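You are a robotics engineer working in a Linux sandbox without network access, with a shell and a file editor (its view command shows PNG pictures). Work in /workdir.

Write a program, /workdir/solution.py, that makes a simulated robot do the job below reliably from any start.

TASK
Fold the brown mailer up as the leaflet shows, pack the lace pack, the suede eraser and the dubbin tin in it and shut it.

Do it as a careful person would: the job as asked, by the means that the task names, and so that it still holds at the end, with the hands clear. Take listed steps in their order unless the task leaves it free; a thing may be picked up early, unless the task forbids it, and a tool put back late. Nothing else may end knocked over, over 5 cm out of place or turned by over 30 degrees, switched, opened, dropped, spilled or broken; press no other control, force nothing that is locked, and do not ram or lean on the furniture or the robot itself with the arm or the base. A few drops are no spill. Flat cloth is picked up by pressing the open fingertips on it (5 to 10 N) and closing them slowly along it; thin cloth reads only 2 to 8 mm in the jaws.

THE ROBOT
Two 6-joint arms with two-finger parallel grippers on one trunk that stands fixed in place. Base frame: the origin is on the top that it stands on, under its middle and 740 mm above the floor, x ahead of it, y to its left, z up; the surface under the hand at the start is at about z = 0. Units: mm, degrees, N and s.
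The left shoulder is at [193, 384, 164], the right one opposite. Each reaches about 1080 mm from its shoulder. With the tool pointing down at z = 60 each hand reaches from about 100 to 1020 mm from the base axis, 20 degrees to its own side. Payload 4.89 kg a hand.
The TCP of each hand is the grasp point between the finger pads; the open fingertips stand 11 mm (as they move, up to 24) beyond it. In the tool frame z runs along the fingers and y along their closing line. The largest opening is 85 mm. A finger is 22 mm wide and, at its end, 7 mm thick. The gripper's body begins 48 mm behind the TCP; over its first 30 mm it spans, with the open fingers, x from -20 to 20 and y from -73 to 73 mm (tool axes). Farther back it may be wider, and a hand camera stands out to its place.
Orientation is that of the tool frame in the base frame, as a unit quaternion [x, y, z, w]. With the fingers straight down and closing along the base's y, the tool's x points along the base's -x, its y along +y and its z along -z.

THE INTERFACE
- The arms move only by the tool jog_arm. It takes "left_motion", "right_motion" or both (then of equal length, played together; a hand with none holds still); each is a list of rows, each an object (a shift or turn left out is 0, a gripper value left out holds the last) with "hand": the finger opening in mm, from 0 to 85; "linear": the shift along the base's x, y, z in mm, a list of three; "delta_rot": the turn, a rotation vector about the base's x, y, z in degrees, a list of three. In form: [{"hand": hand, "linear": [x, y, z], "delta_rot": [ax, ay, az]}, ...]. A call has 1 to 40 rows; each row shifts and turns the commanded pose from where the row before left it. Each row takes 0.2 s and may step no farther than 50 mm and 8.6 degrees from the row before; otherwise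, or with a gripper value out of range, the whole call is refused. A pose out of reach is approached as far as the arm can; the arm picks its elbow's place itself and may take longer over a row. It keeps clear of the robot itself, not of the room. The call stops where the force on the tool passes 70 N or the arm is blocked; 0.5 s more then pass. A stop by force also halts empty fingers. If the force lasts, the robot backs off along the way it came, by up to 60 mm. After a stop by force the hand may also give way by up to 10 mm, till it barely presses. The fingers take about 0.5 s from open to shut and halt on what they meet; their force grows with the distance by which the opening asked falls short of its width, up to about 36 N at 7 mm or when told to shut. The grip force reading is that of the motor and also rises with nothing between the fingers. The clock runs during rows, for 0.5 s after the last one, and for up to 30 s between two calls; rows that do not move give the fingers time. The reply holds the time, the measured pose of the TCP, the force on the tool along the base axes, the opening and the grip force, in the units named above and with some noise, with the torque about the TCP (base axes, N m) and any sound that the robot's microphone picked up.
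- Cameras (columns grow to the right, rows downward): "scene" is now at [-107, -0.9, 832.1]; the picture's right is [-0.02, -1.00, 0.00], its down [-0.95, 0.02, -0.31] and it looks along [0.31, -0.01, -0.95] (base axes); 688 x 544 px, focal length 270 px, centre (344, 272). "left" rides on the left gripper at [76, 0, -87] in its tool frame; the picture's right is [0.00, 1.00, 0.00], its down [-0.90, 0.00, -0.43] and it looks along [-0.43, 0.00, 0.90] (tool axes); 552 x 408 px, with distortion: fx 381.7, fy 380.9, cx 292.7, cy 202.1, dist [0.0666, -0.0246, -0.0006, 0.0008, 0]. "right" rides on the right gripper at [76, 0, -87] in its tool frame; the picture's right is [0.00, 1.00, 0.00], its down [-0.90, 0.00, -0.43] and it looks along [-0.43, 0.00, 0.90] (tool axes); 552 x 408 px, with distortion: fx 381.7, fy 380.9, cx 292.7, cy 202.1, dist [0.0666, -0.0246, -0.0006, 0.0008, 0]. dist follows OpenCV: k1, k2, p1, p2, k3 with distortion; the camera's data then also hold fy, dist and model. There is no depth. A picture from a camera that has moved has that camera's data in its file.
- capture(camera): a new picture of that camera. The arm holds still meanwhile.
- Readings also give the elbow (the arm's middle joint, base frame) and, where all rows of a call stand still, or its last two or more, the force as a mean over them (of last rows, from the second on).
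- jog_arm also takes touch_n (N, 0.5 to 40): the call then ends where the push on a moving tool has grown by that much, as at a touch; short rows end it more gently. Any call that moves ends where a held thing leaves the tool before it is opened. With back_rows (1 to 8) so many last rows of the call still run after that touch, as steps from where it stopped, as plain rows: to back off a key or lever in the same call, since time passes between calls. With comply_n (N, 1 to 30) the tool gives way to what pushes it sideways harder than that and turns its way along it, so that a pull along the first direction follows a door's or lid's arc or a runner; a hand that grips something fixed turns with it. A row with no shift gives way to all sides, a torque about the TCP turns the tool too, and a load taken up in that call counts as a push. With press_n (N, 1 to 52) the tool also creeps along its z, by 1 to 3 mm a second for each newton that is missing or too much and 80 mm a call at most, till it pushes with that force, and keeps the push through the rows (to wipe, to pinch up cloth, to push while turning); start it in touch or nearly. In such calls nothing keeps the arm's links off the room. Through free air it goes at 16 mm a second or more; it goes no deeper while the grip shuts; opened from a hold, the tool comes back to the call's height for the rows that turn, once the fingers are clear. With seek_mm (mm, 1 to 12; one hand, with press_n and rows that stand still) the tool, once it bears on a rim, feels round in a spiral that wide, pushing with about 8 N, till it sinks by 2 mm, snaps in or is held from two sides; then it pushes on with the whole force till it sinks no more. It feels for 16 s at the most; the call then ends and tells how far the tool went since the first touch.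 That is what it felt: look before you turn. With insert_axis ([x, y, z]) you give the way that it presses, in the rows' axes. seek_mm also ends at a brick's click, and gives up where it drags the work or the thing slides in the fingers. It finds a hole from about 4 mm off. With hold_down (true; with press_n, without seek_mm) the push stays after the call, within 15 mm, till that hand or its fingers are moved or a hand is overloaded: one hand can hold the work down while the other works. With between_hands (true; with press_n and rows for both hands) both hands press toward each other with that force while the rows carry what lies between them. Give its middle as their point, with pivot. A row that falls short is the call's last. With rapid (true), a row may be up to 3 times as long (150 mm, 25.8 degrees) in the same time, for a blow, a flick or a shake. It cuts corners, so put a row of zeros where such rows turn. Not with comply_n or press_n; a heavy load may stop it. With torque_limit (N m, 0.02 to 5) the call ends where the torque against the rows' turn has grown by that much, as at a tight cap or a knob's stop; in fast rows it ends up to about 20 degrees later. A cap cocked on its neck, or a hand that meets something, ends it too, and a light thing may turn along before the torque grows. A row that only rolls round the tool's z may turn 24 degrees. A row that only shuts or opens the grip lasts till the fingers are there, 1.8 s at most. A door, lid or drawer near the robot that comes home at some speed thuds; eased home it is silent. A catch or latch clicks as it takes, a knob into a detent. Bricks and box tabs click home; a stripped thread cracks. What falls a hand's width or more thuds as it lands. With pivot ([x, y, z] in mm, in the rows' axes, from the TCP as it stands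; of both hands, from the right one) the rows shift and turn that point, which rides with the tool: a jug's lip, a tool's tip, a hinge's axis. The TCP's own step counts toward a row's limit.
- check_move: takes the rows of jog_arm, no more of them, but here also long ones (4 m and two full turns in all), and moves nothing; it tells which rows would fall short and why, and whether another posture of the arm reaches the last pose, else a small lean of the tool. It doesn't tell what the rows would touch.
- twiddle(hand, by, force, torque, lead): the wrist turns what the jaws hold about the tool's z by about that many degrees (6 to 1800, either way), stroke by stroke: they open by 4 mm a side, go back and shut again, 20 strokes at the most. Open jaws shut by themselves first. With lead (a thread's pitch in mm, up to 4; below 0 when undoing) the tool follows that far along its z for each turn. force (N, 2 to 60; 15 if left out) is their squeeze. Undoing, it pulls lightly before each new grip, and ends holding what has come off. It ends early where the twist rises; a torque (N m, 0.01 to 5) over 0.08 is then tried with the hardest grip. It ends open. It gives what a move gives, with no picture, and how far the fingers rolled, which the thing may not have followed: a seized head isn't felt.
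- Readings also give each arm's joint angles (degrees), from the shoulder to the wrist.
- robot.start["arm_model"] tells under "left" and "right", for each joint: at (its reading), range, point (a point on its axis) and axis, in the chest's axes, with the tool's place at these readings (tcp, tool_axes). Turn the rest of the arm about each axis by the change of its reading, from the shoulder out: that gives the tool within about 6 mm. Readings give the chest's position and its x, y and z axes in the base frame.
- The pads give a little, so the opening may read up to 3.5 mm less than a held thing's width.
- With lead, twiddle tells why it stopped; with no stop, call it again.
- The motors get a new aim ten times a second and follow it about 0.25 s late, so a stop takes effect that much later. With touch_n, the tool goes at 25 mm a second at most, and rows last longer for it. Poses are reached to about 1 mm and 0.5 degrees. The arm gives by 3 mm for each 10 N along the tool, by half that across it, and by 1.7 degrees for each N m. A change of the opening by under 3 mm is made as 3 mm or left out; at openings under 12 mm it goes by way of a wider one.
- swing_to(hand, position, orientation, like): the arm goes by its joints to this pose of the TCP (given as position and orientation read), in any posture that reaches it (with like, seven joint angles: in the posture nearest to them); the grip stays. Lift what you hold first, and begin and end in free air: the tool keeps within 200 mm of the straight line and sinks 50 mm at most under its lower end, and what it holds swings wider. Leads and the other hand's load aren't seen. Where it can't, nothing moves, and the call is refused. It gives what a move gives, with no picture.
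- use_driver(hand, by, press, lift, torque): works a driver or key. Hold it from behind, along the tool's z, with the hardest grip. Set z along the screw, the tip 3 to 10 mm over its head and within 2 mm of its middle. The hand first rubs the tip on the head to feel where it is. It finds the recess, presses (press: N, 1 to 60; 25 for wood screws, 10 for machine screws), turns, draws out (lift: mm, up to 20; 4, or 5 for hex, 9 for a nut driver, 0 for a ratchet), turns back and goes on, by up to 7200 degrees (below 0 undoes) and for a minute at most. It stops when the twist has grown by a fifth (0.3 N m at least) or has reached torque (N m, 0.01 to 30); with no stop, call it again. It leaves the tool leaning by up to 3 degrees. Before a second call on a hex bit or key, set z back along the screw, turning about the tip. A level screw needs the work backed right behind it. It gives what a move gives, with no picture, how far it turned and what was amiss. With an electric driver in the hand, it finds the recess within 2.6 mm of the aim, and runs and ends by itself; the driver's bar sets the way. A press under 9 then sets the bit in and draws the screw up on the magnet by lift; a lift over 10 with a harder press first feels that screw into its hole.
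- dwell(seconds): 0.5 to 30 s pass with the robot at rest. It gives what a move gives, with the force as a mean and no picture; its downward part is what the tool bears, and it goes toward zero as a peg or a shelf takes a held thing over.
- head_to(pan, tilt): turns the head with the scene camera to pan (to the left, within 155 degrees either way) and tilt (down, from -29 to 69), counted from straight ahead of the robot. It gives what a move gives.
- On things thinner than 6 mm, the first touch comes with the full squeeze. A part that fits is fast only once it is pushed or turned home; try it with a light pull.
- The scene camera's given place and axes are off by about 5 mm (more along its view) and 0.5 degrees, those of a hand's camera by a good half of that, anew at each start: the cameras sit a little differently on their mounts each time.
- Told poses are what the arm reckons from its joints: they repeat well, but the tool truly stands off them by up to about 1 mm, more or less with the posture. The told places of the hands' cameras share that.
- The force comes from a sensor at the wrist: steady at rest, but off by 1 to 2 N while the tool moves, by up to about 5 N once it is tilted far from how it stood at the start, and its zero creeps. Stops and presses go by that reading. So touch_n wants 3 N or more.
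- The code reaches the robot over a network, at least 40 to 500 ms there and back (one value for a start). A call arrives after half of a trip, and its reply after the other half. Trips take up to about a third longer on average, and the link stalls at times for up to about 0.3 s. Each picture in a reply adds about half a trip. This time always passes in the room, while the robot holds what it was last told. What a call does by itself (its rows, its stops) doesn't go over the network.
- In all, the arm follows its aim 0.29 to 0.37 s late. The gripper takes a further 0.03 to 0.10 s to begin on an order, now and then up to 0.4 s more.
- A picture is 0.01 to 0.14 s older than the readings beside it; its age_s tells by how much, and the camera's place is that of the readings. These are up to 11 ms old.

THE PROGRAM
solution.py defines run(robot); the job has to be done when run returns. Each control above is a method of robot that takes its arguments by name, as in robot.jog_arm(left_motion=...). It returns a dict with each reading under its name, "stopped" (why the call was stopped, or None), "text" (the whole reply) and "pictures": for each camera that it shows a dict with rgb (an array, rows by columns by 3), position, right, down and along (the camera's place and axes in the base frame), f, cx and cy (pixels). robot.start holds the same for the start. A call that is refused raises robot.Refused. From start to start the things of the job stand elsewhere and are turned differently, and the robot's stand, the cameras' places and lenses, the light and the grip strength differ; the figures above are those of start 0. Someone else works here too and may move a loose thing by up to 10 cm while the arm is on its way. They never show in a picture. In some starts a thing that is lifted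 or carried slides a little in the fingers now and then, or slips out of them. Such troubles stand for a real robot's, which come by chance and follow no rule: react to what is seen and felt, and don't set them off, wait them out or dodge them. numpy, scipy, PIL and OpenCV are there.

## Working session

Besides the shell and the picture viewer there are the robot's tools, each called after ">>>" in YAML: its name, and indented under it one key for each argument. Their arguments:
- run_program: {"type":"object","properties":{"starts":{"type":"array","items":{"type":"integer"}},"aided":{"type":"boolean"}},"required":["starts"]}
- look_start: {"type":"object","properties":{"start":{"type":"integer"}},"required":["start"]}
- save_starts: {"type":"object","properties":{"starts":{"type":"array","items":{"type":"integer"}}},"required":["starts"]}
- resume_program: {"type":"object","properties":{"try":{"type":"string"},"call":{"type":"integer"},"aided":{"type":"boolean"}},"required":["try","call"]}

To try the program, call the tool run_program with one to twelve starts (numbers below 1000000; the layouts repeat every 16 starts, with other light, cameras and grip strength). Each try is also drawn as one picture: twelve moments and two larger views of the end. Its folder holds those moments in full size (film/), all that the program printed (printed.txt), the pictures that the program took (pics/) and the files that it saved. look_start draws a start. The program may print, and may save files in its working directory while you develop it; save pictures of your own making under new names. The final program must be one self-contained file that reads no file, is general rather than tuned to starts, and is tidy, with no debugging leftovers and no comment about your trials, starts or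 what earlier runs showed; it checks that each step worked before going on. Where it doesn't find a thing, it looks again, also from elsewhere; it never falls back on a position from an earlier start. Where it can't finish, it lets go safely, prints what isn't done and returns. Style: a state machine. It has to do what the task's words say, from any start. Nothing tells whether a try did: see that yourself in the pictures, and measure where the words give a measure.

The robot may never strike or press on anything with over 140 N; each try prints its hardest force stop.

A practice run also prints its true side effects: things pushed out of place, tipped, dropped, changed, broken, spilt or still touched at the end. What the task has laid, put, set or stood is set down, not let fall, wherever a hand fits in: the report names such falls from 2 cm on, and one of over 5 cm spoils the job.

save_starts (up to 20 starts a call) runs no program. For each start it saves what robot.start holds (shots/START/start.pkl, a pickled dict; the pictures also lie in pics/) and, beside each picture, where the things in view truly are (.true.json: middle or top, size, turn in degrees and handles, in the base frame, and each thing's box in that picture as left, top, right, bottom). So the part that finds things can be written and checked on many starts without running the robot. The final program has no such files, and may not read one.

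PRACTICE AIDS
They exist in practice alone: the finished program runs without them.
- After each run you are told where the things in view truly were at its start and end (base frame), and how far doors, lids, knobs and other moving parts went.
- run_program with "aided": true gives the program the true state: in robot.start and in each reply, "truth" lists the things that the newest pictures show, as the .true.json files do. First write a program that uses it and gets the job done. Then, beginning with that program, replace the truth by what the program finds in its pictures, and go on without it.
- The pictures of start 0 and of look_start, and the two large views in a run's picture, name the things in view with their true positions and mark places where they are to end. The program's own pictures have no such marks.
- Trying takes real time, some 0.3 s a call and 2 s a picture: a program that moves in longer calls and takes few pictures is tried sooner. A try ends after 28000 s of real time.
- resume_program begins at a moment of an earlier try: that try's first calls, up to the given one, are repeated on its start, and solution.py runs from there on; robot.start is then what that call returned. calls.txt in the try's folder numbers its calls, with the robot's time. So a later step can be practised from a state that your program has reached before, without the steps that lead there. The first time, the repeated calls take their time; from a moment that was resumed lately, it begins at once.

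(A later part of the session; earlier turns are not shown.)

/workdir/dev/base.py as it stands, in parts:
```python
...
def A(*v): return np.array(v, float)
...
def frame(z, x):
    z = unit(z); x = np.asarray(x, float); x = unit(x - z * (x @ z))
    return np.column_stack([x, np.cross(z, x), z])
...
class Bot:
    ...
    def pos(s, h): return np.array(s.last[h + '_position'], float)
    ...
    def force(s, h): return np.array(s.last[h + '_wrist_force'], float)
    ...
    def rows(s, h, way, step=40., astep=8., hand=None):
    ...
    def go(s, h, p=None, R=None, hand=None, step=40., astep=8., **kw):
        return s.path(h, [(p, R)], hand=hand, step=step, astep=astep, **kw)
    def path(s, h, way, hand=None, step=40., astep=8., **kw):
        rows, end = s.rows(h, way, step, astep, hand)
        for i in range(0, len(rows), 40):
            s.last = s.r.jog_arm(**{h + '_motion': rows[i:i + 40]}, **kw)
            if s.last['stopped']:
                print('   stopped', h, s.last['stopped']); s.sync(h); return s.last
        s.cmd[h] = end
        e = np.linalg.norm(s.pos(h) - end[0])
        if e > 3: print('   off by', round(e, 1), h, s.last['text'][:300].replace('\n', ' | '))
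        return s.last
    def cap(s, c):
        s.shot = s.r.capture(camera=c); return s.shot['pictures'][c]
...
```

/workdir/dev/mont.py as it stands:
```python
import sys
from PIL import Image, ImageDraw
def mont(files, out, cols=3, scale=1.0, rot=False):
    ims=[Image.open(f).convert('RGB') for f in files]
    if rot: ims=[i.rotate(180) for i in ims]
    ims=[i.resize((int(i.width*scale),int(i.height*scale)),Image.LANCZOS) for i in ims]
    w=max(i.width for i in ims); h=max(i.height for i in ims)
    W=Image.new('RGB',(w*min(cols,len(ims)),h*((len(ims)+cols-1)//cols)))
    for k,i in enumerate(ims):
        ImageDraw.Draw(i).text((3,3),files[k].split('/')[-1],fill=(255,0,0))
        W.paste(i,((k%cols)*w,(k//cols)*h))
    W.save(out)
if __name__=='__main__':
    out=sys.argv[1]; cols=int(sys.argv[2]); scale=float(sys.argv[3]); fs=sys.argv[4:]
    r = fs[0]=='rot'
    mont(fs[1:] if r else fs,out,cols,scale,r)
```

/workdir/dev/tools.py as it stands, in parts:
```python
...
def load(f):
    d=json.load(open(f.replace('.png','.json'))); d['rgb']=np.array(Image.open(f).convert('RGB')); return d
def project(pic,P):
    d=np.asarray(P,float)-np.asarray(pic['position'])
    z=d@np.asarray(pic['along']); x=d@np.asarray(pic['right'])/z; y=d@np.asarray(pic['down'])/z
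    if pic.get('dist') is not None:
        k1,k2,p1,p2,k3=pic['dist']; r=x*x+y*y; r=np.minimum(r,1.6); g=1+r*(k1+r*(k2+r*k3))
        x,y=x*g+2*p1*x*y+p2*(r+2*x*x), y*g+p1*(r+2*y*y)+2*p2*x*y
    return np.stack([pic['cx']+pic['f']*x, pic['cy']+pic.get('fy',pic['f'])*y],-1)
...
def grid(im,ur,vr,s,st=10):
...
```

>>> run_program:
  starts: [0]
  aided: true

```text
start 0: the program ran to its end; ended at 84 s after 42 calls; force stops 0; side effects: none; picture: runs/005_start0/film.png
truly, at the start (base frame, mm): brown mailer middle [152.0, -126.0, 2.0], turned -92.0 degrees; lace pack middle [188.0, 274.0, 12.0], turned -89.0 degrees; brown mailer inside top [156.0, -126.0, 3.0], turned -92.0 degrees; suede eraser middle [132.0, 271.0, 12.0], turned -84.0 degrees; dubbin tin middle [64.0, 267.0, 13.0], turned -87.0 degrees; mailer leaflet middle [542.0, -4.0, 133.0], turned -85.0 degrees; brown mailer left lid wing middle [332.0, -29.0, 2.0], turned to 0.0 degrees (shut 90.0, open 0.0); brown mailer left back ear middle [244.0, -22.0, 2.0], turned to 0.0 degrees (shut 90.0, open 0.0); orange t-shirt middle [351.0, 300.0, 30.0], its own corners (two of the hem, then the upper outer ends) [[274.0, 321.0, 2.0], [340.0, 271.0, 4.0], [339.0, 214.0, 1.0], [296.0, 389.0, 1.0]], the middle of its top edge [450.0, 275.0, 9.0], 18% lying open; brown mailer tuck flap middle [412.0, -137.0, 2.0], turned to -0.0 degrees (shut 90.0, open 0.0); brown mailer lid middle [329.0, -133.0, 2.0], turned to -0.0 degrees (shut 90.0, open 0.0); brown mailer left inner wall middle [161.0, 81.0, 2.0], turned to 0.0 degrees (shut 90.0, open 0.0); brown mailer left wall top middle [159.0, 41.0, 2.0], turned to 0.0 degrees (shut 90.0, open 0.0); brown mailer left outer wall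 middle [158.0, 0.0, 2.0], turned to -0.0 degrees (shut 90.0, open 0.0); brown mailer back wall middle [241.0, -129.0, 2.0], turned to -0.0 degrees (shut 90.0, open 0.0); door middle [664.0, 950.0, 259.0], turned to 0.0 degrees (shut 0.0, open 100.0)
truly, at the end (base frame, mm): brown mailer middle [152.0, -126.0, 2.0], turned -92.0 degrees; lace pack middle [188.0, 274.0, 12.0], turned -89.0 degrees; brown mailer inside top [156.0, -126.0, 3.0], turned -92.0 degrees; suede eraser middle [132.0, 271.0, 12.0], turned -84.0 degrees; dubbin tin middle [64.0, 267.0, 13.0], turned -87.0 degrees; brown mailer left lid wing middle [332.0, -29.0, 2.0], turned to 0.0 degrees (shut 90.0, open 0.0); brown mailer left back ear middle [244.0, -22.0, 2.0], turned to 0.0 degrees (shut 90.0, open 0.0); brown mailer left wall top middle [159.0, 41.0, 2.0], turned to 0.0 degrees (shut 90.0, open 0.0); brown mailer left inner wall middle [161.0, 81.0, 2.0], turned to 0.0 degrees (shut 90.0, open 0.0); brown mailer left outer wall middle [158.0, 0.0, 2.0], turned to -0.0 degrees (shut 90.0, open 0.0); brown mailer lid middle [329.0, -133.0, 2.0], turned to -0.0 degrees (shut 90.0, open 0.0); brown mailer back wall middle [241.0, -129.0, 2.0], turned to -0.0 degrees (shut 90.0, open 0.0); mailer leaflet middle [542.0, -4.0, 133.0], turned -85.0 degrees; brown mailer tuck flap middle [412.0, -137.0, 2.0], turned to -0.0 degrees (shut 90.0, open 0.0); orange t-shirt middle [351.0, 300.0, 30.0], its own corners (two of the hem, then the upper outer ends) [[274.0, 321.0, 2.0], [340.0, 271.0, 4.0], [339.0, 214.0, 1.0], [296.0, 389.0, 1.0]], the middle of its top edge [450.0, 275.0, 9.0], 18% lying open; brown mailer left front ear middle [69.0, -14.0, 2.0], turned to -0.0 degrees (shut 90.0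, open 0.0)
truly, parts that move: brown mailer left lid wing turns from 90 (shut) to 0 (open) degrees: 0 at the start, 0 to 0 on the way, 0 at the end; brown mailer left back ear turns from 90 (shut) to 0 (open) degrees: 0 at the start, 0 to 0 on the way, 0 at the end; brown mailer tuck flap turns from 90 (shut) to 0 (open) degrees: -0 at the start, -0 to -0 on the way, -0 at the end; brown mailer lid turns from 90 (shut) to 0 (open) degrees: -0 at the start, -0 to -0 on the way, -0 at the end; brown mailer left inner wall turns from 90 (shut) to 0 (open) degrees: 0 at the start, 0 to 0 on the way, 0 at the end; brown mailer left wall top turns from 90 (shut) to 0 (open) degrees: 0 at the start, 0 to 0 on the way, 0 at the end; brown mailer left outer wall turns from 90 (shut) to 0 (open) degrees: -0 at the start, -0 to -0 on the way, -0 at the end; brown mailer back wall turns from 90 (shut) to 0 (open) degrees: -0 at the start, -0 to -0 on the way, -0 at the end
t_force: [1.1, -3.2, -0.2] | left_torque: [0.11, 0.04, -0.13] | left_opening: 85.1 | left_grasp_force: 0.1 | left_joint angles: [-13.3, -48.8, 0.0, 138.1, 63.8, 28.6, -118.6] | left_elbow: [-248.9, 339.9
   off by 54.0 right time_s: 62.8 | left_position: [249.3, 108.4, 301.3] | left_orientation: [0.599, 0.598, -0.377, 0.377] | left_wrist_force: [1.1, -3.3, 0.2] | left_torque: [0.16, 0.04, -0.13] | left_opening: 85.1 | left_grasp_force: 0.1 | left_joint angles: [-13.2, -48.7, 0.0, 138.1, 63.9, 28.6, -118.6] | left_elbow: [-248.9, 339.9,
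40 [300.9  52.   29.8] [0.8 0.6 0.8] 40.0 62.8
    [300.9, 51.9, 29.8] [0.8, 0.4, 0.8]
   off by 54.3 right time_s: 65.5 | left_position: [249.3, 108.3, 301.3] | left_orientation: [0.599, 0.598, -0.377, 0.377] | left_wrist_force: [1.1, -3.1, 0.0] | left_torque: [0.13, 0.04, -0.13] | left_opening: 85.1 | left_grasp_force: 0.1 | left_joint angles: [-13.2, -48.7, 0.0, 138.1, 63.9, 28.6, -118.6] | left_elbow: [-248.9, 339.9,
   off by 53.9 right time_s: 72.0 | left_position: [249.3, 108.4, 301.3] | left_orientation: [0.599, 0.598, -0.377, 0.377] | left_wrist_force: [1.3, -3.2, 0.0] | left_torque: [0.12, 0.06, -0.17] | left_opening: 85.1 | left_grasp_force: 0.0 | left_joint angles: [-13.2, -48.7, 0.0, 138.1, 63.9, 28.6, -118.6] | left_elbow: [-248.9, 339.9,
60 [300.8  52.   29.6] [ 0.5 -0.5  0.6] 59.9 72.0
    [300.7, 51.9, 29.6] [0.5, -0.4, 0.6]
   off by 54.2 right time_s: 74.7 | left_position: [249.3, 108.4, 301.3] | left_orientation: [0.599, 0.598, -0.377, 0.377] | left_wrist_force: [0.9, -3.1, 0.0] | left_torque: [0.13, 0.04, -0.11] | left_opening: 85.1 | left_grasp_force: 0.0 | left_joint angles: [-13.3, -48.8, 0.0, 138.1, 63.8, 28.6, -118.6] | left_elbow: [-248.9, 339.9,
   off by 54.2 right time_s: 81.3 | left_position: [249.3, 108.4, 301.3] | left_orientation: [0.599, 0.598, -0.377, 0.377] | left_wrist_force: [1.2, -3.2, 0.0] | left_torque: [0.13, 0.05, -0.14] | left_opening: 85.1 | left_grasp_force: 0.0 | left_joint angles: [-13.3, -48.7, 0.0, 138.1, 63.9, 28.6, -118.6] | left_elbow: [-248.9, 339.9,
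85 [300.9  51.7  29.6] [ 0.8 -0.2  0.9] 84.7 81.3
    [300.8, 51.7, 29.6] [0.9, 0.0, 0.9]
   off by 54.1 right time_s: 83.7 | left_position: [249.3, 108.3, 301.3] | left_orientation: [0.599, 0.598, -0.377, 0.377] | left_wrist_force: [1.1, -3.0, -0.1] | left_torque: [0.1, 0.04, -0.13] | left_opening: 85.1 | left_grasp_force: 0.1 | left_joint angles: [-13.2, -48.7, 0.0, 138.1, 63.9, 28.6, -118.6] | left_elbow: [-248.9, 339.9,
```

```bash
cd /workdir; cut -c1-150 runs/005_start0/printed.txt | head -20; python3 dev/mont.py tmp/a.png 3 1.2 runs/005_start0/pics/0[0-2][1-9]_left.png runs/005_start0/pics/0[1-2]0_left.png 2>&1 | tail -1; ls runs/005_start0/pics
```

```text
every row is in reach
180 85 [249.8 -99.8 199.4] 85.1
180 40 [249.9 -99.8 199.4] 40.0
180 0 [249.8 -99.7 199.4] 0.0
90 85 [249.9 -99.7 199.8] 85.1
90 40 [249.9 -99.7 199.8] 40.0
90 0 [249.9 -99.7 199.9] 0.0
   off by 53.9 right time_s: 29.2 | left_position: [249.3, 108.4, 301.3] | left_orientation: [0.599, 0.598, -0.377, 0.377] | left_wrist_force: [1.2, -
   off by 53.8 right time_s: 35.7 | left_position: [249.3, 108.4, 301.3] | left_orientation: [0.599, 0.598, -0.377, 0.377] | left_wrist_force: [1.4, -
0 [300.8  52.2  29.7] [0.7 0.6 1.1] 0.0 35.7
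    [300.8, 52.2, 29.7] [0.4, 0.4, 1.4]
   off by 54.2 right time_s: 38.4 | left_position: [249.3, 108.4, 301.3] | left_orientation: [0.599, 0.598, -0.377, 0.377] | left_wrist_force: [1.1, -
   off by 53.7 right time_s: 45.0 | left_position: [249.3, 108.4, 301.3] | left_orientation: [0.599, 0.598, -0.377, 0.377] | left_wrist_force: [1.2, -
10 [300.7  52.2  29.5] [ 1.1 -0.3  0.8] 10.0 45.0
    [300.7, 52.1, 29.5] [0.8, -0.3, 1.0]
   off by 54.0 right time_s: 47.0 | left_position: [249.3, 108.4, 301.3] | left_orientation: [0.599, 0.598, -0.377, 0.377] | left_wrist_force: [1.1, -
   off by 53.9 right time_s: 53.5 | left_position: [249.3, 108.4, 301.3] | left_orientation: [0.599, 0.598, -0.377, 0.377] | left_wrist_force: [1.0, -
20 [301.   52.   29.6] [ 0.5 -0.6  0.3] 20.0 53.5
    [300.9, 52.0, 29.6] [0.4, -0.5, 0.4]
   off by 53.9 right time_s: 56.2 | left_position: [249.3, 108.4, 301.3] | left_orientation: [0.599, 0.598, -0.377, 0.377] | left_wrist_force: [1.1, -
FileNotFoundError: [Errno 2] No such file or directory: 'runs/005_start0/pics/0[1-2]0_left.png'
000_left.json
000_left.png
000_right.json
000_right.png
000_scene.json
000_scene.png
008_left.json
008_left.png
011_left.json
011_left.png
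015_left.json
015_left.png
019_left.json
019_left.png
022_left.json
022_left.png
025_left.json
025_left.png
```

View /workdir/runs/005_start0/film.png

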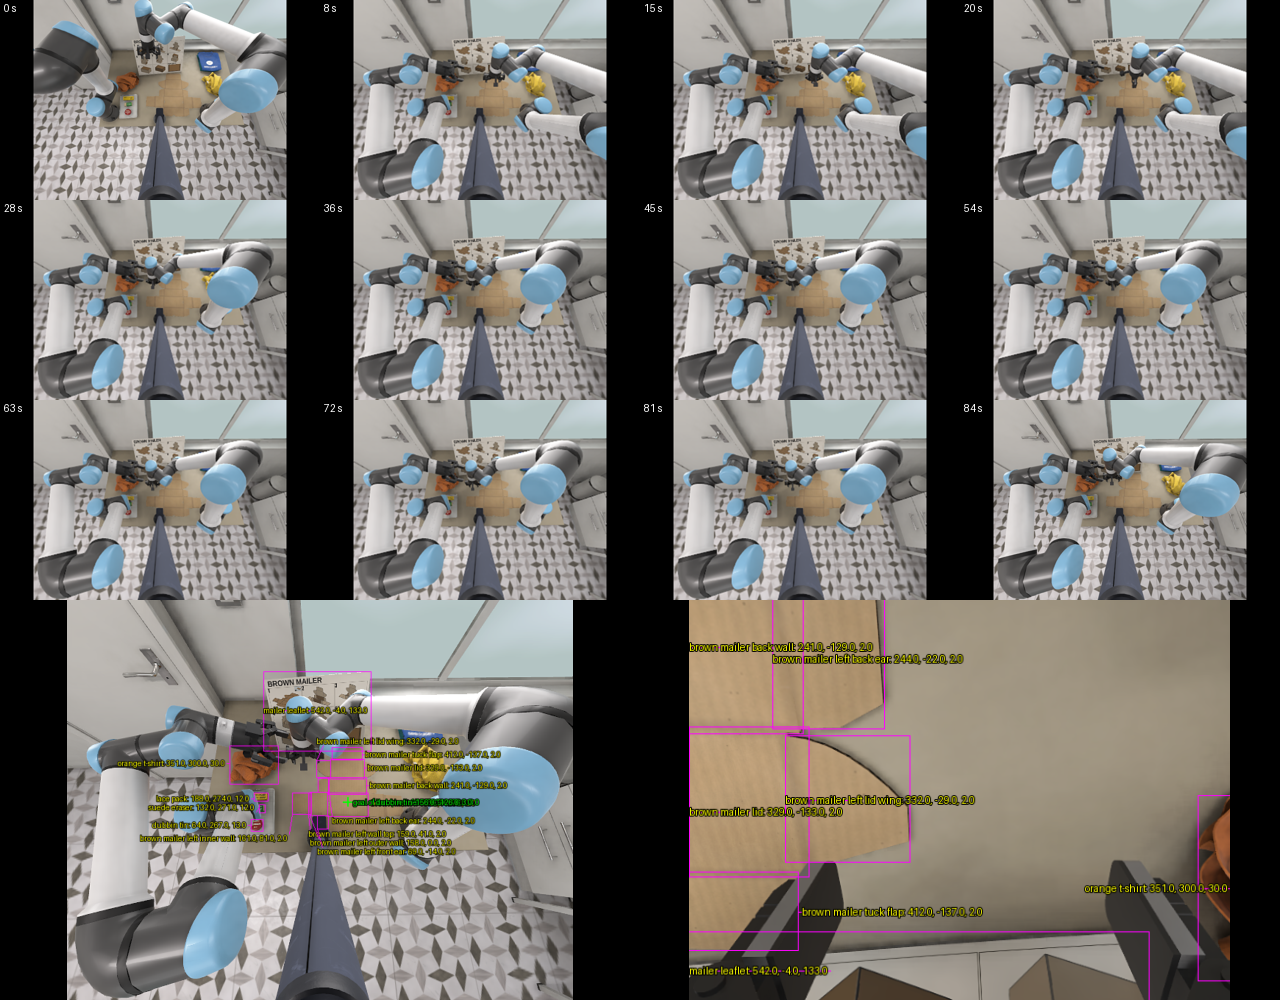

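```bash
cd /workdir; python3 -c "
import sys; sys.path.insert(0,'dev')
from tools import *
P='runs/005_start0/pics/'
ims=[]
for f in ['008','011','015','019','025']:
    pic=load(P+f+'_left.png')
    s=2.6; ur=(-110,110); vr=(-40,210)
    u=np.arange(ur[0],ur[1],1/s); v=np.arange(vr[1],vr[0],-1/s)
    Pn=np.array([249.9,-99.8,199.6])+u[None,:,None]*np.array([1,0,0])+v[:,None,None]*np.array([0,0,1])
    q=project(pic,Pn).astype(np.float32)
    im=cv2.remap(pic['rgb'],q[...,0],q[...,1],cv2.INTER_CUBIC)
    im=(255*(im/255.)**0.6).astype(np.uint8)
    ims.append(grid(im,ur,vr,s))
ims.append(ims[0]*0)
Image.fromarray(np.vstack([np.hstack(ims[:3]),np.hstack(ims[3:])])).save('tmp/a.png')
"
```

```text
(no output)
```

View /workdir/tmp/a.png

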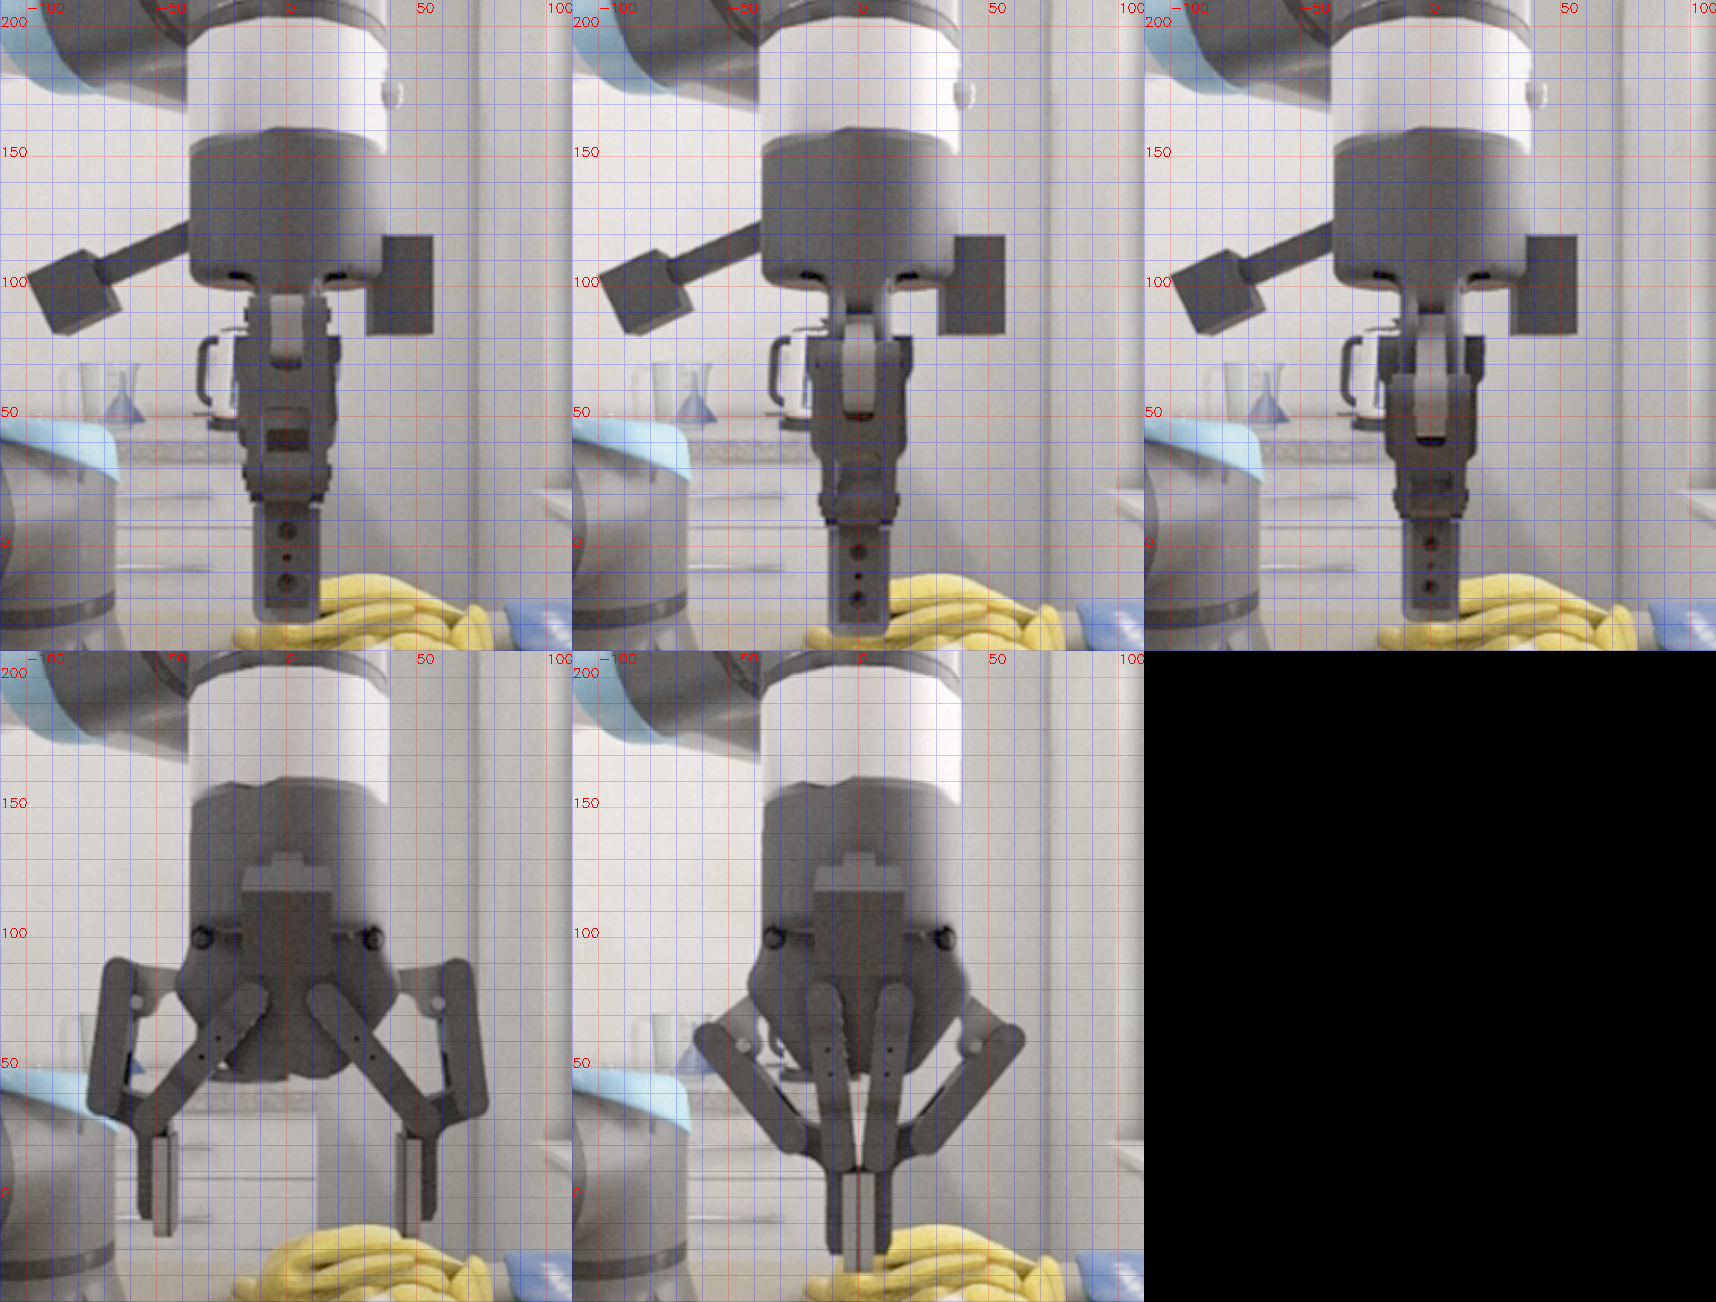

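```bash
cd /workdir
cat >> dev/base.py <<'EOF'
def down(yaw):  # tool x (camera side) points along yaw
    return frame(A(0,0,-1), A(np.cos(np.radians(yaw)), np.sin(np.radians(yaw)), 0))
SHORT = {'left': 'l', 'right': 'r', 'front': 'f', 'back': 'b'}
def truth(rep):
    out = {}
    for t in rep.get('truth') or []:
        n = t['name'].replace('brown mailer ', '')
        out[n] = t
    return out
def angles(rep):
    T = truth(rep); s = ''
    if 'brown mailer' in T: t = T['brown mailer']; s = f"M{t['centre']} y{t['yaw']} t{t['tilt']} | "
    return s + ', '.join(f"{n}={t['now']:.0f}" for n, t in sorted(T.items()) if 'now' in t and 'door' not in n)
class Blank:
    def __init__(s, c, yaw):
        a = np.radians(yaw); s.c = A(c[0], c[1], 0); s.yaw = yaw
        s.U = A(np.cos(a), np.sin(a), 0); s.V = A(-np.sin(a), np.cos(a), 0); s.Z = A(0, 0, 1)
        s.R = np.column_stack([s.U, s.V, s.Z])
    def P(s, u, v, z): return s.c + s.R @ A(u, v, z)
    def D(s, u, v, z): return s.R @ A(u, v, z)
    def loc(s, p): return (np.asarray(p) - s.c) @ s.R
TIP = 24.
def tcp(tip, R): return tip - R[:, 2] * TIP
np.set_printoptions(precision=1, suppress=True)
EOF
sed -i "s/, h, s.last\['text'\]\[:300\].replace('\\\\n', ' | '))/, h)/" dev/base.py; grep "off by" dev/base.py
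cat > dev/p3.py <<'EOF'
def run(robot):
    b = Bot(robot)
    B = Blank((153.5, -127), -92.2)
    Rr = frame(B.D(-0.3, 0, -1), B.D(1, 0, 0)); Rl = frame(-B.Z, -B.U)
    b.go('right', tcp(B.P(0, 0, 60), Rr), Rr, hand=0)
    b.go('left', A(300, 400, 250), Rl, hand=0)
    b.go('left', tcp(B.P(-270, 0, 200), Rl))
    for g in (85, 60, 40, 20, 0):
        b.go('left', B.P(-270, 0, 32), hand=g)
        b.go('left', B.P(-270, 0, 5), step=1, touch_n=4)
        r = robot.dwell(seconds=0.5); print(g, r['left_position'], r['left_wrist_force'], r['time_s'])
    ztab = r['left_position'][2] + r['left_wrist_force'][2] * 0.3
    b.go('left', B.P(-270, 0, 32))
    b.go('right', tcp(B.P(0, 0, 12), Rr))
    b.go('right', tcp(B.P(0, 0, -2), Rr), step=1, touch_n=4)
    print(b.pos('right'), b.force('right'))
    r = robot.jog_arm(right_motion=[{}] * 6, press_n=20, hold_down=True); b.last = r
    print(b.pos('right'), b.force('right'), angles(r))
    b.go('left', B.P(-262, 25, ztab + 0.8))
    print(b.pos('left'), b.force('left'))
    b.go('left', B.P(-245, 25, ztab + 0.8), step=0.7, touch_n=3)
    p = B.loc(b.pos('left')); print(p, b.force('left'), b.force('right'))
    b.cap('left'); b.cap('scene')
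    b.last = robot.dwell(seconds=0.5); print(B.loc(b.pos('left')), b.force('left') @ B.R, b.force('right') @ B.R)
    for k in range(1, 9):
        dz = 2.5 * k; du = 156 - np.sqrt(156 ** 2 - dz ** 2) + 0.3
        b.go('left', B.P(p[0] + du, p[1], p[2] + dz), step=1)
        b.last = robot.dwell(seconds=0.5)
        print(k, B.loc(b.pos('left')), b.force('left') @ B.R, b.force('right') @ B.R, angles(b.last))
    b.cap('left'); b.cap('scene'); print(angles(b.shot))
EOF
cat dev/base.py dev/p3.py > solution.py
```

```text
        if e > 3: print('   off by', round(e, 1), h)
```

>>> run_program:
  starts: [0]
  aided: true

```text
start 0: the program ran to its end; ended at 76 s after 45 calls; force stops 0; side effects: none; picture: runs/006_start0/film.png
truly, at the start (base frame, mm): brown mailer middle [152.0, -126.0, 2.0], turned -92.0 degrees; lace pack middle [188.0, 274.0, 12.0], turned -89.0 degrees; brown mailer inside top [156.0, -126.0, 3.0], turned -92.0 degrees; suede eraser middle [132.0, 271.0, 12.0], turned -84.0 degrees; dubbin tin middle [64.0, 267.0, 13.0], turned -87.0 degrees; mailer leaflet middle [542.0, -4.0, 133.0], turned -85.0 degrees; brown mailer left lid wing middle [332.0, -29.0, 2.0], turned to 0.0 degrees (shut 90.0, open 0.0); brown mailer left back ear middle [244.0, -22.0, 2.0], turned to 0.0 degrees (shut 90.0, open 0.0); orange t-shirt middle [351.0, 300.0, 30.0], its own corners (two of the hem, then the upper outer ends) [[274.0, 321.0, 2.0], [340.0, 271.0, 4.0], [339.0, 214.0, 1.0], [296.0, 389.0, 1.0]], the middle of its top edge [450.0, 275.0, 9.0], 18% lying open; brown mailer tuck flap middle [412.0, -137.0, 2.0], turned to -0.0 degrees (shut 90.0, open 0.0); brown mailer lid middle [329.0, -133.0, 2.0], turned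 to -0.0 degrees (shut 90.0, open 0.0); brown mailer left inner wall middle [161.0, 81.0, 2.0], turned to 0.0 degrees (shut 90.0, open 0.0); brown mailer left wall top middle [159.0, 41.0, 2.0], turned to 0.0 degrees (shut 90.0, open 0.0); brown mailer left outer wall middle [158.0, 0.0, 2.0], turned to -0.0 degrees (shut 90.0, open 0.0); brown mailer back wall middle [241.0, -129.0, 2.0], turned to -0.0 degrees (shut 90.0, open 0.0); door middle [664.0, 950.0, 259.0], turned to 0.0 degrees (shut 0.0, open 100.0)
truly, at the end (base frame, mm): brown mailer middle [152.0, -126.0, 2.0], turned -92.0 degrees; brown mailer inside top [156.0, -126.0, 3.0], turned -92.0 degrees; suede eraser middle [132.0, 271.0, 12.0], turned -84.0 degrees; dubbin tin middle [64.0, 267.0, 13.0], turned -87.0 degrees; brown mailer left inner wall middle [161.0, 81.0, 2.0], turned to 0.0 degrees (shut 90.0, open 0.0); brown mailer left wall top middle [159.0, 41.0, 2.0], turned to -0.0 degrees (shut 90.0, open 0.0); brown mailer back wall middle [241.0, -129.0, 2.0], turned to 0.0 degrees (shut 90.0, open 0.0); brown mailer front wall middle [64.0, -122.0, 2.0], turned to -0.0 degrees (shut 90.0, open 0.0); brown mailer left outer wall middle [158.0, 0.0, 2.0], turned to 0.0 degrees (shut 90.0, open 0.0); brown mailer right outer wall middle [147.0, -251.0, 2.0], turned to -0.0 degrees (shut 90.0, open 0.0); brown mailer left back ear middle [244.0, -22.0, 2.0], turned to 0.0 degrees (shut 90.0, open 0.0); brown mailer right front ear middle [60.0, -229.0, 2.0], turned to -0.0 degrees (shut 90.0, open 0.0); brown mailer left front ear middle [69.0, -14.0, 2.0], turned to -0.0 degrees (shut 90.0, open 0.0); goods tray middle [120.0, 270.0, 6.0], turned -87.0 degrees; brown mailer right wall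 top middle [145.0, -292.0, 2.0], turned to -0.0 degrees (shut 90.0, open 0.0); brown mailer lid middle [329.0, -133.0, 2.0], turned to -0.0 degrees (shut 90.0, open 0.0)
truly, parts that move: brown mailer left lid wing turns from 90 (shut) to 0 (open) degrees: 0 at the start, 0 to 0 on the way, 0 at the end; brown mailer left back ear turns from 90 (shut) to 0 (open) degrees: 0 at the start, 0 to 0 on the way, 0 at the end; brown mailer tuck flap turns from 90 (shut) to 0 (open) degrees: -0 at the start, -0 to -0 on the way, -0 at the end; brown mailer lid turns from 90 (shut) to 0 (open) degrees: -0 at the start, -0 to -0 on the way, -0 at the end; brown mailer left inner wall turns from 90 (shut) to 0 (open) degrees: 0 at the start, 0 to 0 on the way, 0 at the end; brown mailer left wall top turns from 90 (shut) to 0 (open) degrees: 0 at the start, 0 to 0 on the way, -0 at the end; brown mailer left outer wall turns from 90 (shut) to 0 (open) degrees: -0 at the start, -0 to -0 on the way, 0 at the end; brown mailer back wall turns from 90 (shut) to 0 (open) degrees: -0 at the start, -0 to -0 on the way, 0 at the end
  26.5] [ 0.3 -0.2  0.5] [-0.5  0.3 -0.1]
1 [-248.4   21.3   28.7] [ 0.4 -0.1  0.3] [-0.1  0.1 -0.3] M[152.0, -126.0, 2.0] y-92.0 t0 | back wall=0, front wall=-0, left back ear=0, left front ear=-0, left inner wall=0, left outer wall=0, left wall top=-0, lid=-0, right front ear=-0, right outer wall=-0, right wall top=-0
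2 [-248.3   21.3   31.7] [ 0.4 -0.2 -0.1] [-0.4  0.2 -0.1] M[152.0, -126.0, 2.0] y-92.0 t0 | back wall=0, front wall=-0, left back ear=0, left front ear=-0, left inner wall=0, left outer wall=0, left wall top=-0, lid=-0, right front ear=-0, right outer wall=-0, right wall top=-0
3 [-248.5   21.3   34. ] [ 0.5 -0.6 -0.4] [-0.4  0.1 -0.2] M[152.0, -126.0, 2.0] y-92.0 t0 | back wall=0, front wall=-0, left back ear=0, left front ear=-0, left inner wall=0, left outer wall=0, left wall top=-0, lid=-0, right front ear=-0, right outer wall=-0, right wall top=-0
4 [-248.4   21.1   36. ] [ 0.2 -0.2  0.2] [-0.5  0.2 -0.2] M[152.0, -126.0, 2.0] y-92.0 t0 | back wall=0, front wall=-0, left back ear=0, left front ear=-0, left inner wall=0, left outer wall=0, left wall top=-0, lid=-0, right front ear=-0, right outer wall=-0, right wall top=-0
5 [-248.5   21.1   39.1] [0.2 0.  0. ] [-0.4  0.2 -0.4] M[152.0, -126.0, 2.0] y-92.0 t0 | back wall=0, front wall=-0, left back ear=0, left front ear=-0, left inner wall=0, left outer wall=0, left wall top=-0, lid=-0, right front ear=-0, right outer wall=-0, right wall top=-0
6 [-248.5   21.1   41. ] [ 0.3 -0.2 -0.1] [-0.7  0.1 -0.2] M[152.0, -126.0, 2.0] y-92.0 t0 | back wall=0, front wall=-0, left back ear=0, left front ear=-0, left inner wall=0, left outer wall=0, left wall top=-0, lid=-0, right front ear=-0, right outer wall=-0, right wall top=-0
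7 [-247.8   21.1   43.7] [ 0.2 -0.3 -0.1] [-0.2  0.2 -0.2] M[152.0, -126.0, 2.0] y-92.0 t0 | back wall=0, front wall=-0, left back ear=0, left front ear=-0, left inner wall=0, left outer wall=0, left wall top=-0, lid=-0, right front ear=-0, right outer wall=-0, right wall top=-0
8 [-247.8   21.1   45.9] [-0.2 -0.5  0.1] [-0.4  0.2 -0.1] M[152.0, -126.0, 2.0] y-92.0 t0 | back wall=0, front wall=-0, left back ear=0, left front ear=-0, left inner wall=0, left outer wall=0, left wall top=-0, lid=-0, right front ear=-0, right outer wall=-0, right wall top=-0
M[152.0, -126.0, 2.0] y-92.0 t0 | back wall=0, front wall=-0, left back ear=0, left front ear=-0, left inner wall=0, left outer wall=0, left wall top=-0, lid=-0, right front ear=-0, right outer wall=-0, right wall top=-0
```

```bash
cd /workdir; cut -c1-170 runs/006_start0/printed.txt | head -24; python3 dev/mont.py tmp/a.png 2 1.2 $(ls runs/006_start0/pics/*.png | tail -4)
```

```text
   stopped left stopped in row 25 (left hand): the force on the tool changed by as much as was asked; the commanded pose now lies on the row's line, as far along as the t
85 [164.4, 143.0, 10.6] [-0.3, -0.4, 0.7] 17.3
   stopped left stopped in row 16 (left hand): the force on the tool changed by as much as was asked; the commanded pose now lies on the row's line, as far along as the t
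60 [163.8, 142.3, 18.6] [0.2, -0.3, 1.0] 23.1
   stopped left stopped in row 12 (left hand): the force on the tool changed by as much as was asked; the commanded pose now lies on the row's line, as far along as the t
40 [164.1, 142.9, 22.3] [-0.2, 0.1, 0.6] 28.8
   stopped left stopped in row 10 (left hand): the force on the tool changed by as much as was asked; the commanded pose now lies on the row's line, as far along as the t
20 [163.5, 143.0, 23.8] [-0.4, -0.3, 0.4] 34.1
   stopped left stopped in row 12 (left hand): the force on the tool changed by as much as was asked; the commanded pose now lies on the row's line, as far along as the t
0 [164.1, 143.1, 23.7] [-0.2, -0.3, 0.2] 39.7
   off by 36.7 right
   off by 49.6 right
[ 153.3 -134.    70.6] [0.7 0.5 0.6]
[ 153.3 -134.    70.6] [0.6 0.7 0.7] M[152.0, -126.0, 2.0] y-92.0 t0 | back wall=-0, front wall=-0, left back ear=0, left front ear=-0, left inner wall=0, left outer wall
   stopped left stopped in row 1 (right hand): the arm was blocked (arm near the robot's body); the commanded pose is now the measured one
[171.9 139.5  29.9] [-0.1  0.  -0.2]
   stopped left stopped in row 33 (left hand): the force on the tool changed by as much as was asked; the commanded pose now lies on the row's line, as far along as the t
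[-249.4   21.2   26.5] [-0.4 -0.4  0.5] [0.2 0.5 0.1]
[-249.5   21.2   26.5] [ 0.3 -0.2  0.5] [-0.5  0.3 -0.1]
1 [-248.4   21.3   28.7] [ 0.4 -0.1  0.3] [-0.1  0.1 -0.3] M[152.0, -126.0, 2.0] y-92.0 t0 | back wall=0, front wall=-0, left back ear=0, left front ear=-0, left inner wa
2 [-248.3   21.3   31.7] [ 0.4 -0.2 -0.1] [-0.4  0.2 -0.1] M[152.0, -126.0, 2.0] y-92.0 t0 | back wall=0, front wall=-0, left back ear=0, left front ear=-0, left inner wa
3 [-248.5   21.3   34. ] [ 0.5 -0.6 -0.4] [-0.4  0.1 -0.2] M[152.0, -126.0, 2.0] y-92.0 t0 | back wall=0, front wall=-0, left back ear=0, left front ear=-0, left inner wa
4 [-248.4   21.1   36. ] [ 0.2 -0.2  0.2] [-0.5  0.2 -0.2] M[152.0, -126.0, 2.0] y-92.0 t0 | back wall=0, front wall=-0, left back ear=0, left front ear=-0, left inner wa
5 [-248.5   21.1   39.1] [0.2 0.  0. ] [-0.4  0.2 -0.4] M[152.0, -126.0, 2.0] y-92.0 t0 | back wall=0, front wall=-0, left back ear=0, left front ear=-0, left inner wall=
```

View /workdir/tmp/a.png

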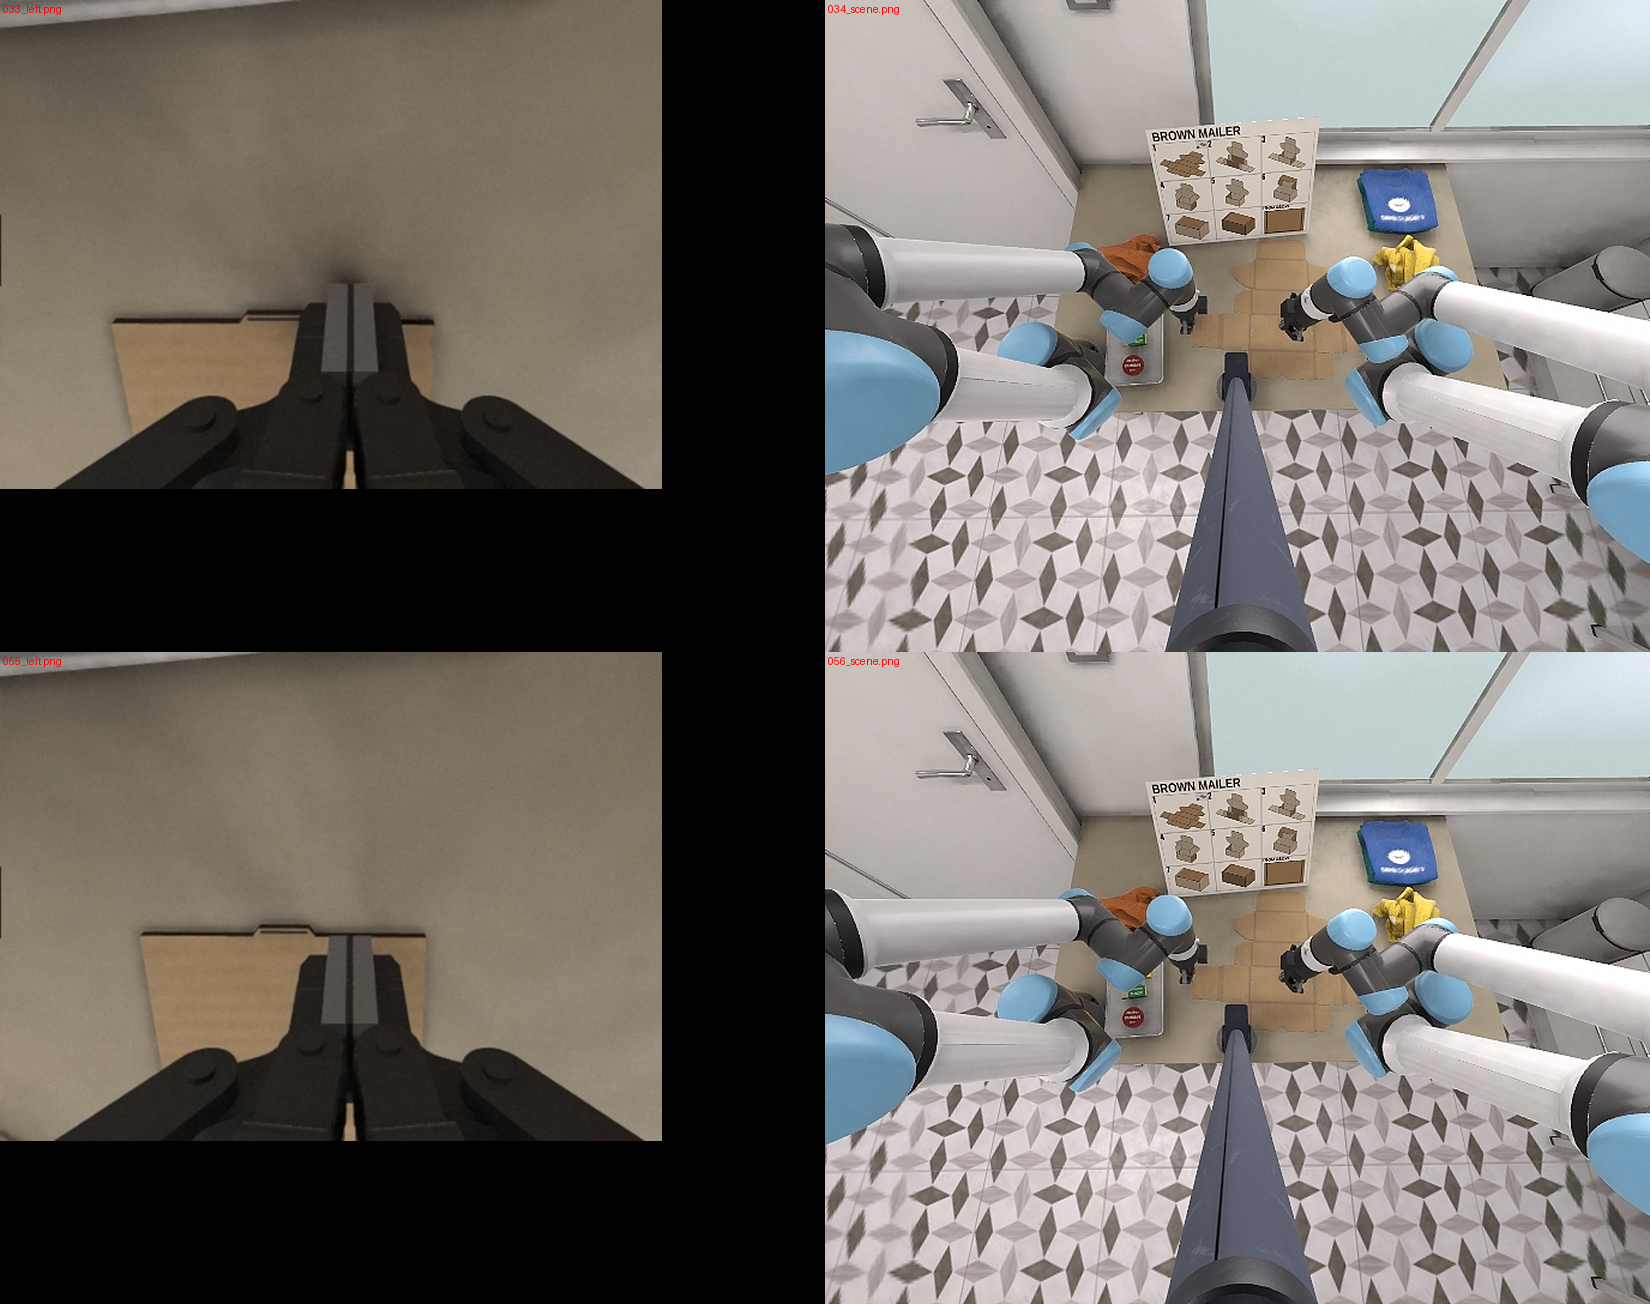

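```bash
cd /workdir
sed -i "s/print('   stopped', h, s.last\['stopped'\])/print('   stopped', h, s.last['stopped'][:100]) if 'as much as was asked' not in s.last['stopped'] else 0/" dev/base.py
python3 - <<'EOF'
s=open('/workdir/dev/base.py').read()
s=s.replace('''f"{n}={t['now']:.0f}" for n, t''','''f"{''.join(w[0] for w in n.split()).upper()}={t['now']:.0f}" for n, t''')
open('/workdir/dev/base.py','w').write(s)
EOF
cat > dev/p3.py <<'EOF'
def run(robot):
    b = Bot(robot)
    B = Blank((153.5, -127), -92.2)
    Rr = frame(B.D(0, 0, -1), B.D(1, 0, 0)); Rl = frame(-B.Z, -B.U)
    b.go('right', tcp(B.P(0, 0, 60), Rr), Rr, hand=0)
    Rx = frame(B.D(-0.3, 0, -1), B.D(1, 0, 0))
    print(robot.check_move(right_motion=b.rows('right', [(tcp(B.P(0, 0, 0), Rx), Rx)], step=10, astep=2)[0]))
    b.go('left', A(300, 400, 250), Rl, hand=0)
    b.go('left', tcp(B.P(-270, 0, 200), Rl))
    b.go('right', tcp(B.P(0, 0, 12), Rr))
    b.go('right', tcp(B.P(0, 0, -2), Rr), step=1, touch_n=4)
    print(b.pos('right'), b.force('right'))
    r = robot.jog_arm(right_motion=[{}] * 6, press_n=20, hold_down=True); b.last = r
    print(b.pos('right'), b.force('right'), angles(r))
    ztab = 23.8
    b.go('left', B.P(-262, 25, ztab + 10))
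    b.go('left', B.P(-262, 25, ztab + 0.8), step=3)
    print(b.pos('left'), b.force('left'))
    b.go('left', B.P(-245, 25, ztab + 0.8), step=0.7, touch_n=3)
    p = B.loc(b.pos('left')); print(p, b.force('left'), b.force('right'))
    b.cap('scene'); b.cap('left')
    b.last = robot.dwell(seconds=0.5); print(B.loc(b.pos('left')), b.force('left') @ B.R, b.force('right') @ B.R)
    for k in range(0, 9):
        dz = 2.5 * k; du = 156 - np.sqrt(156 ** 2 - dz ** 2) + 1.0
        b.go('left', B.P(p[0] + du, p[1], p[2] + dz), step=1)
        b.last = robot.dwell(seconds=0.5)
        print(k, B.loc(b.pos('left')), b.force('left') @ B.R, b.force('right') @ B.R, angles(b.last))
    b.cap('left'); b.cap('scene'); print(angles(b.shot))
EOF
cat dev/base.py dev/p3.py > solution.py
```

```text
(no output)
```

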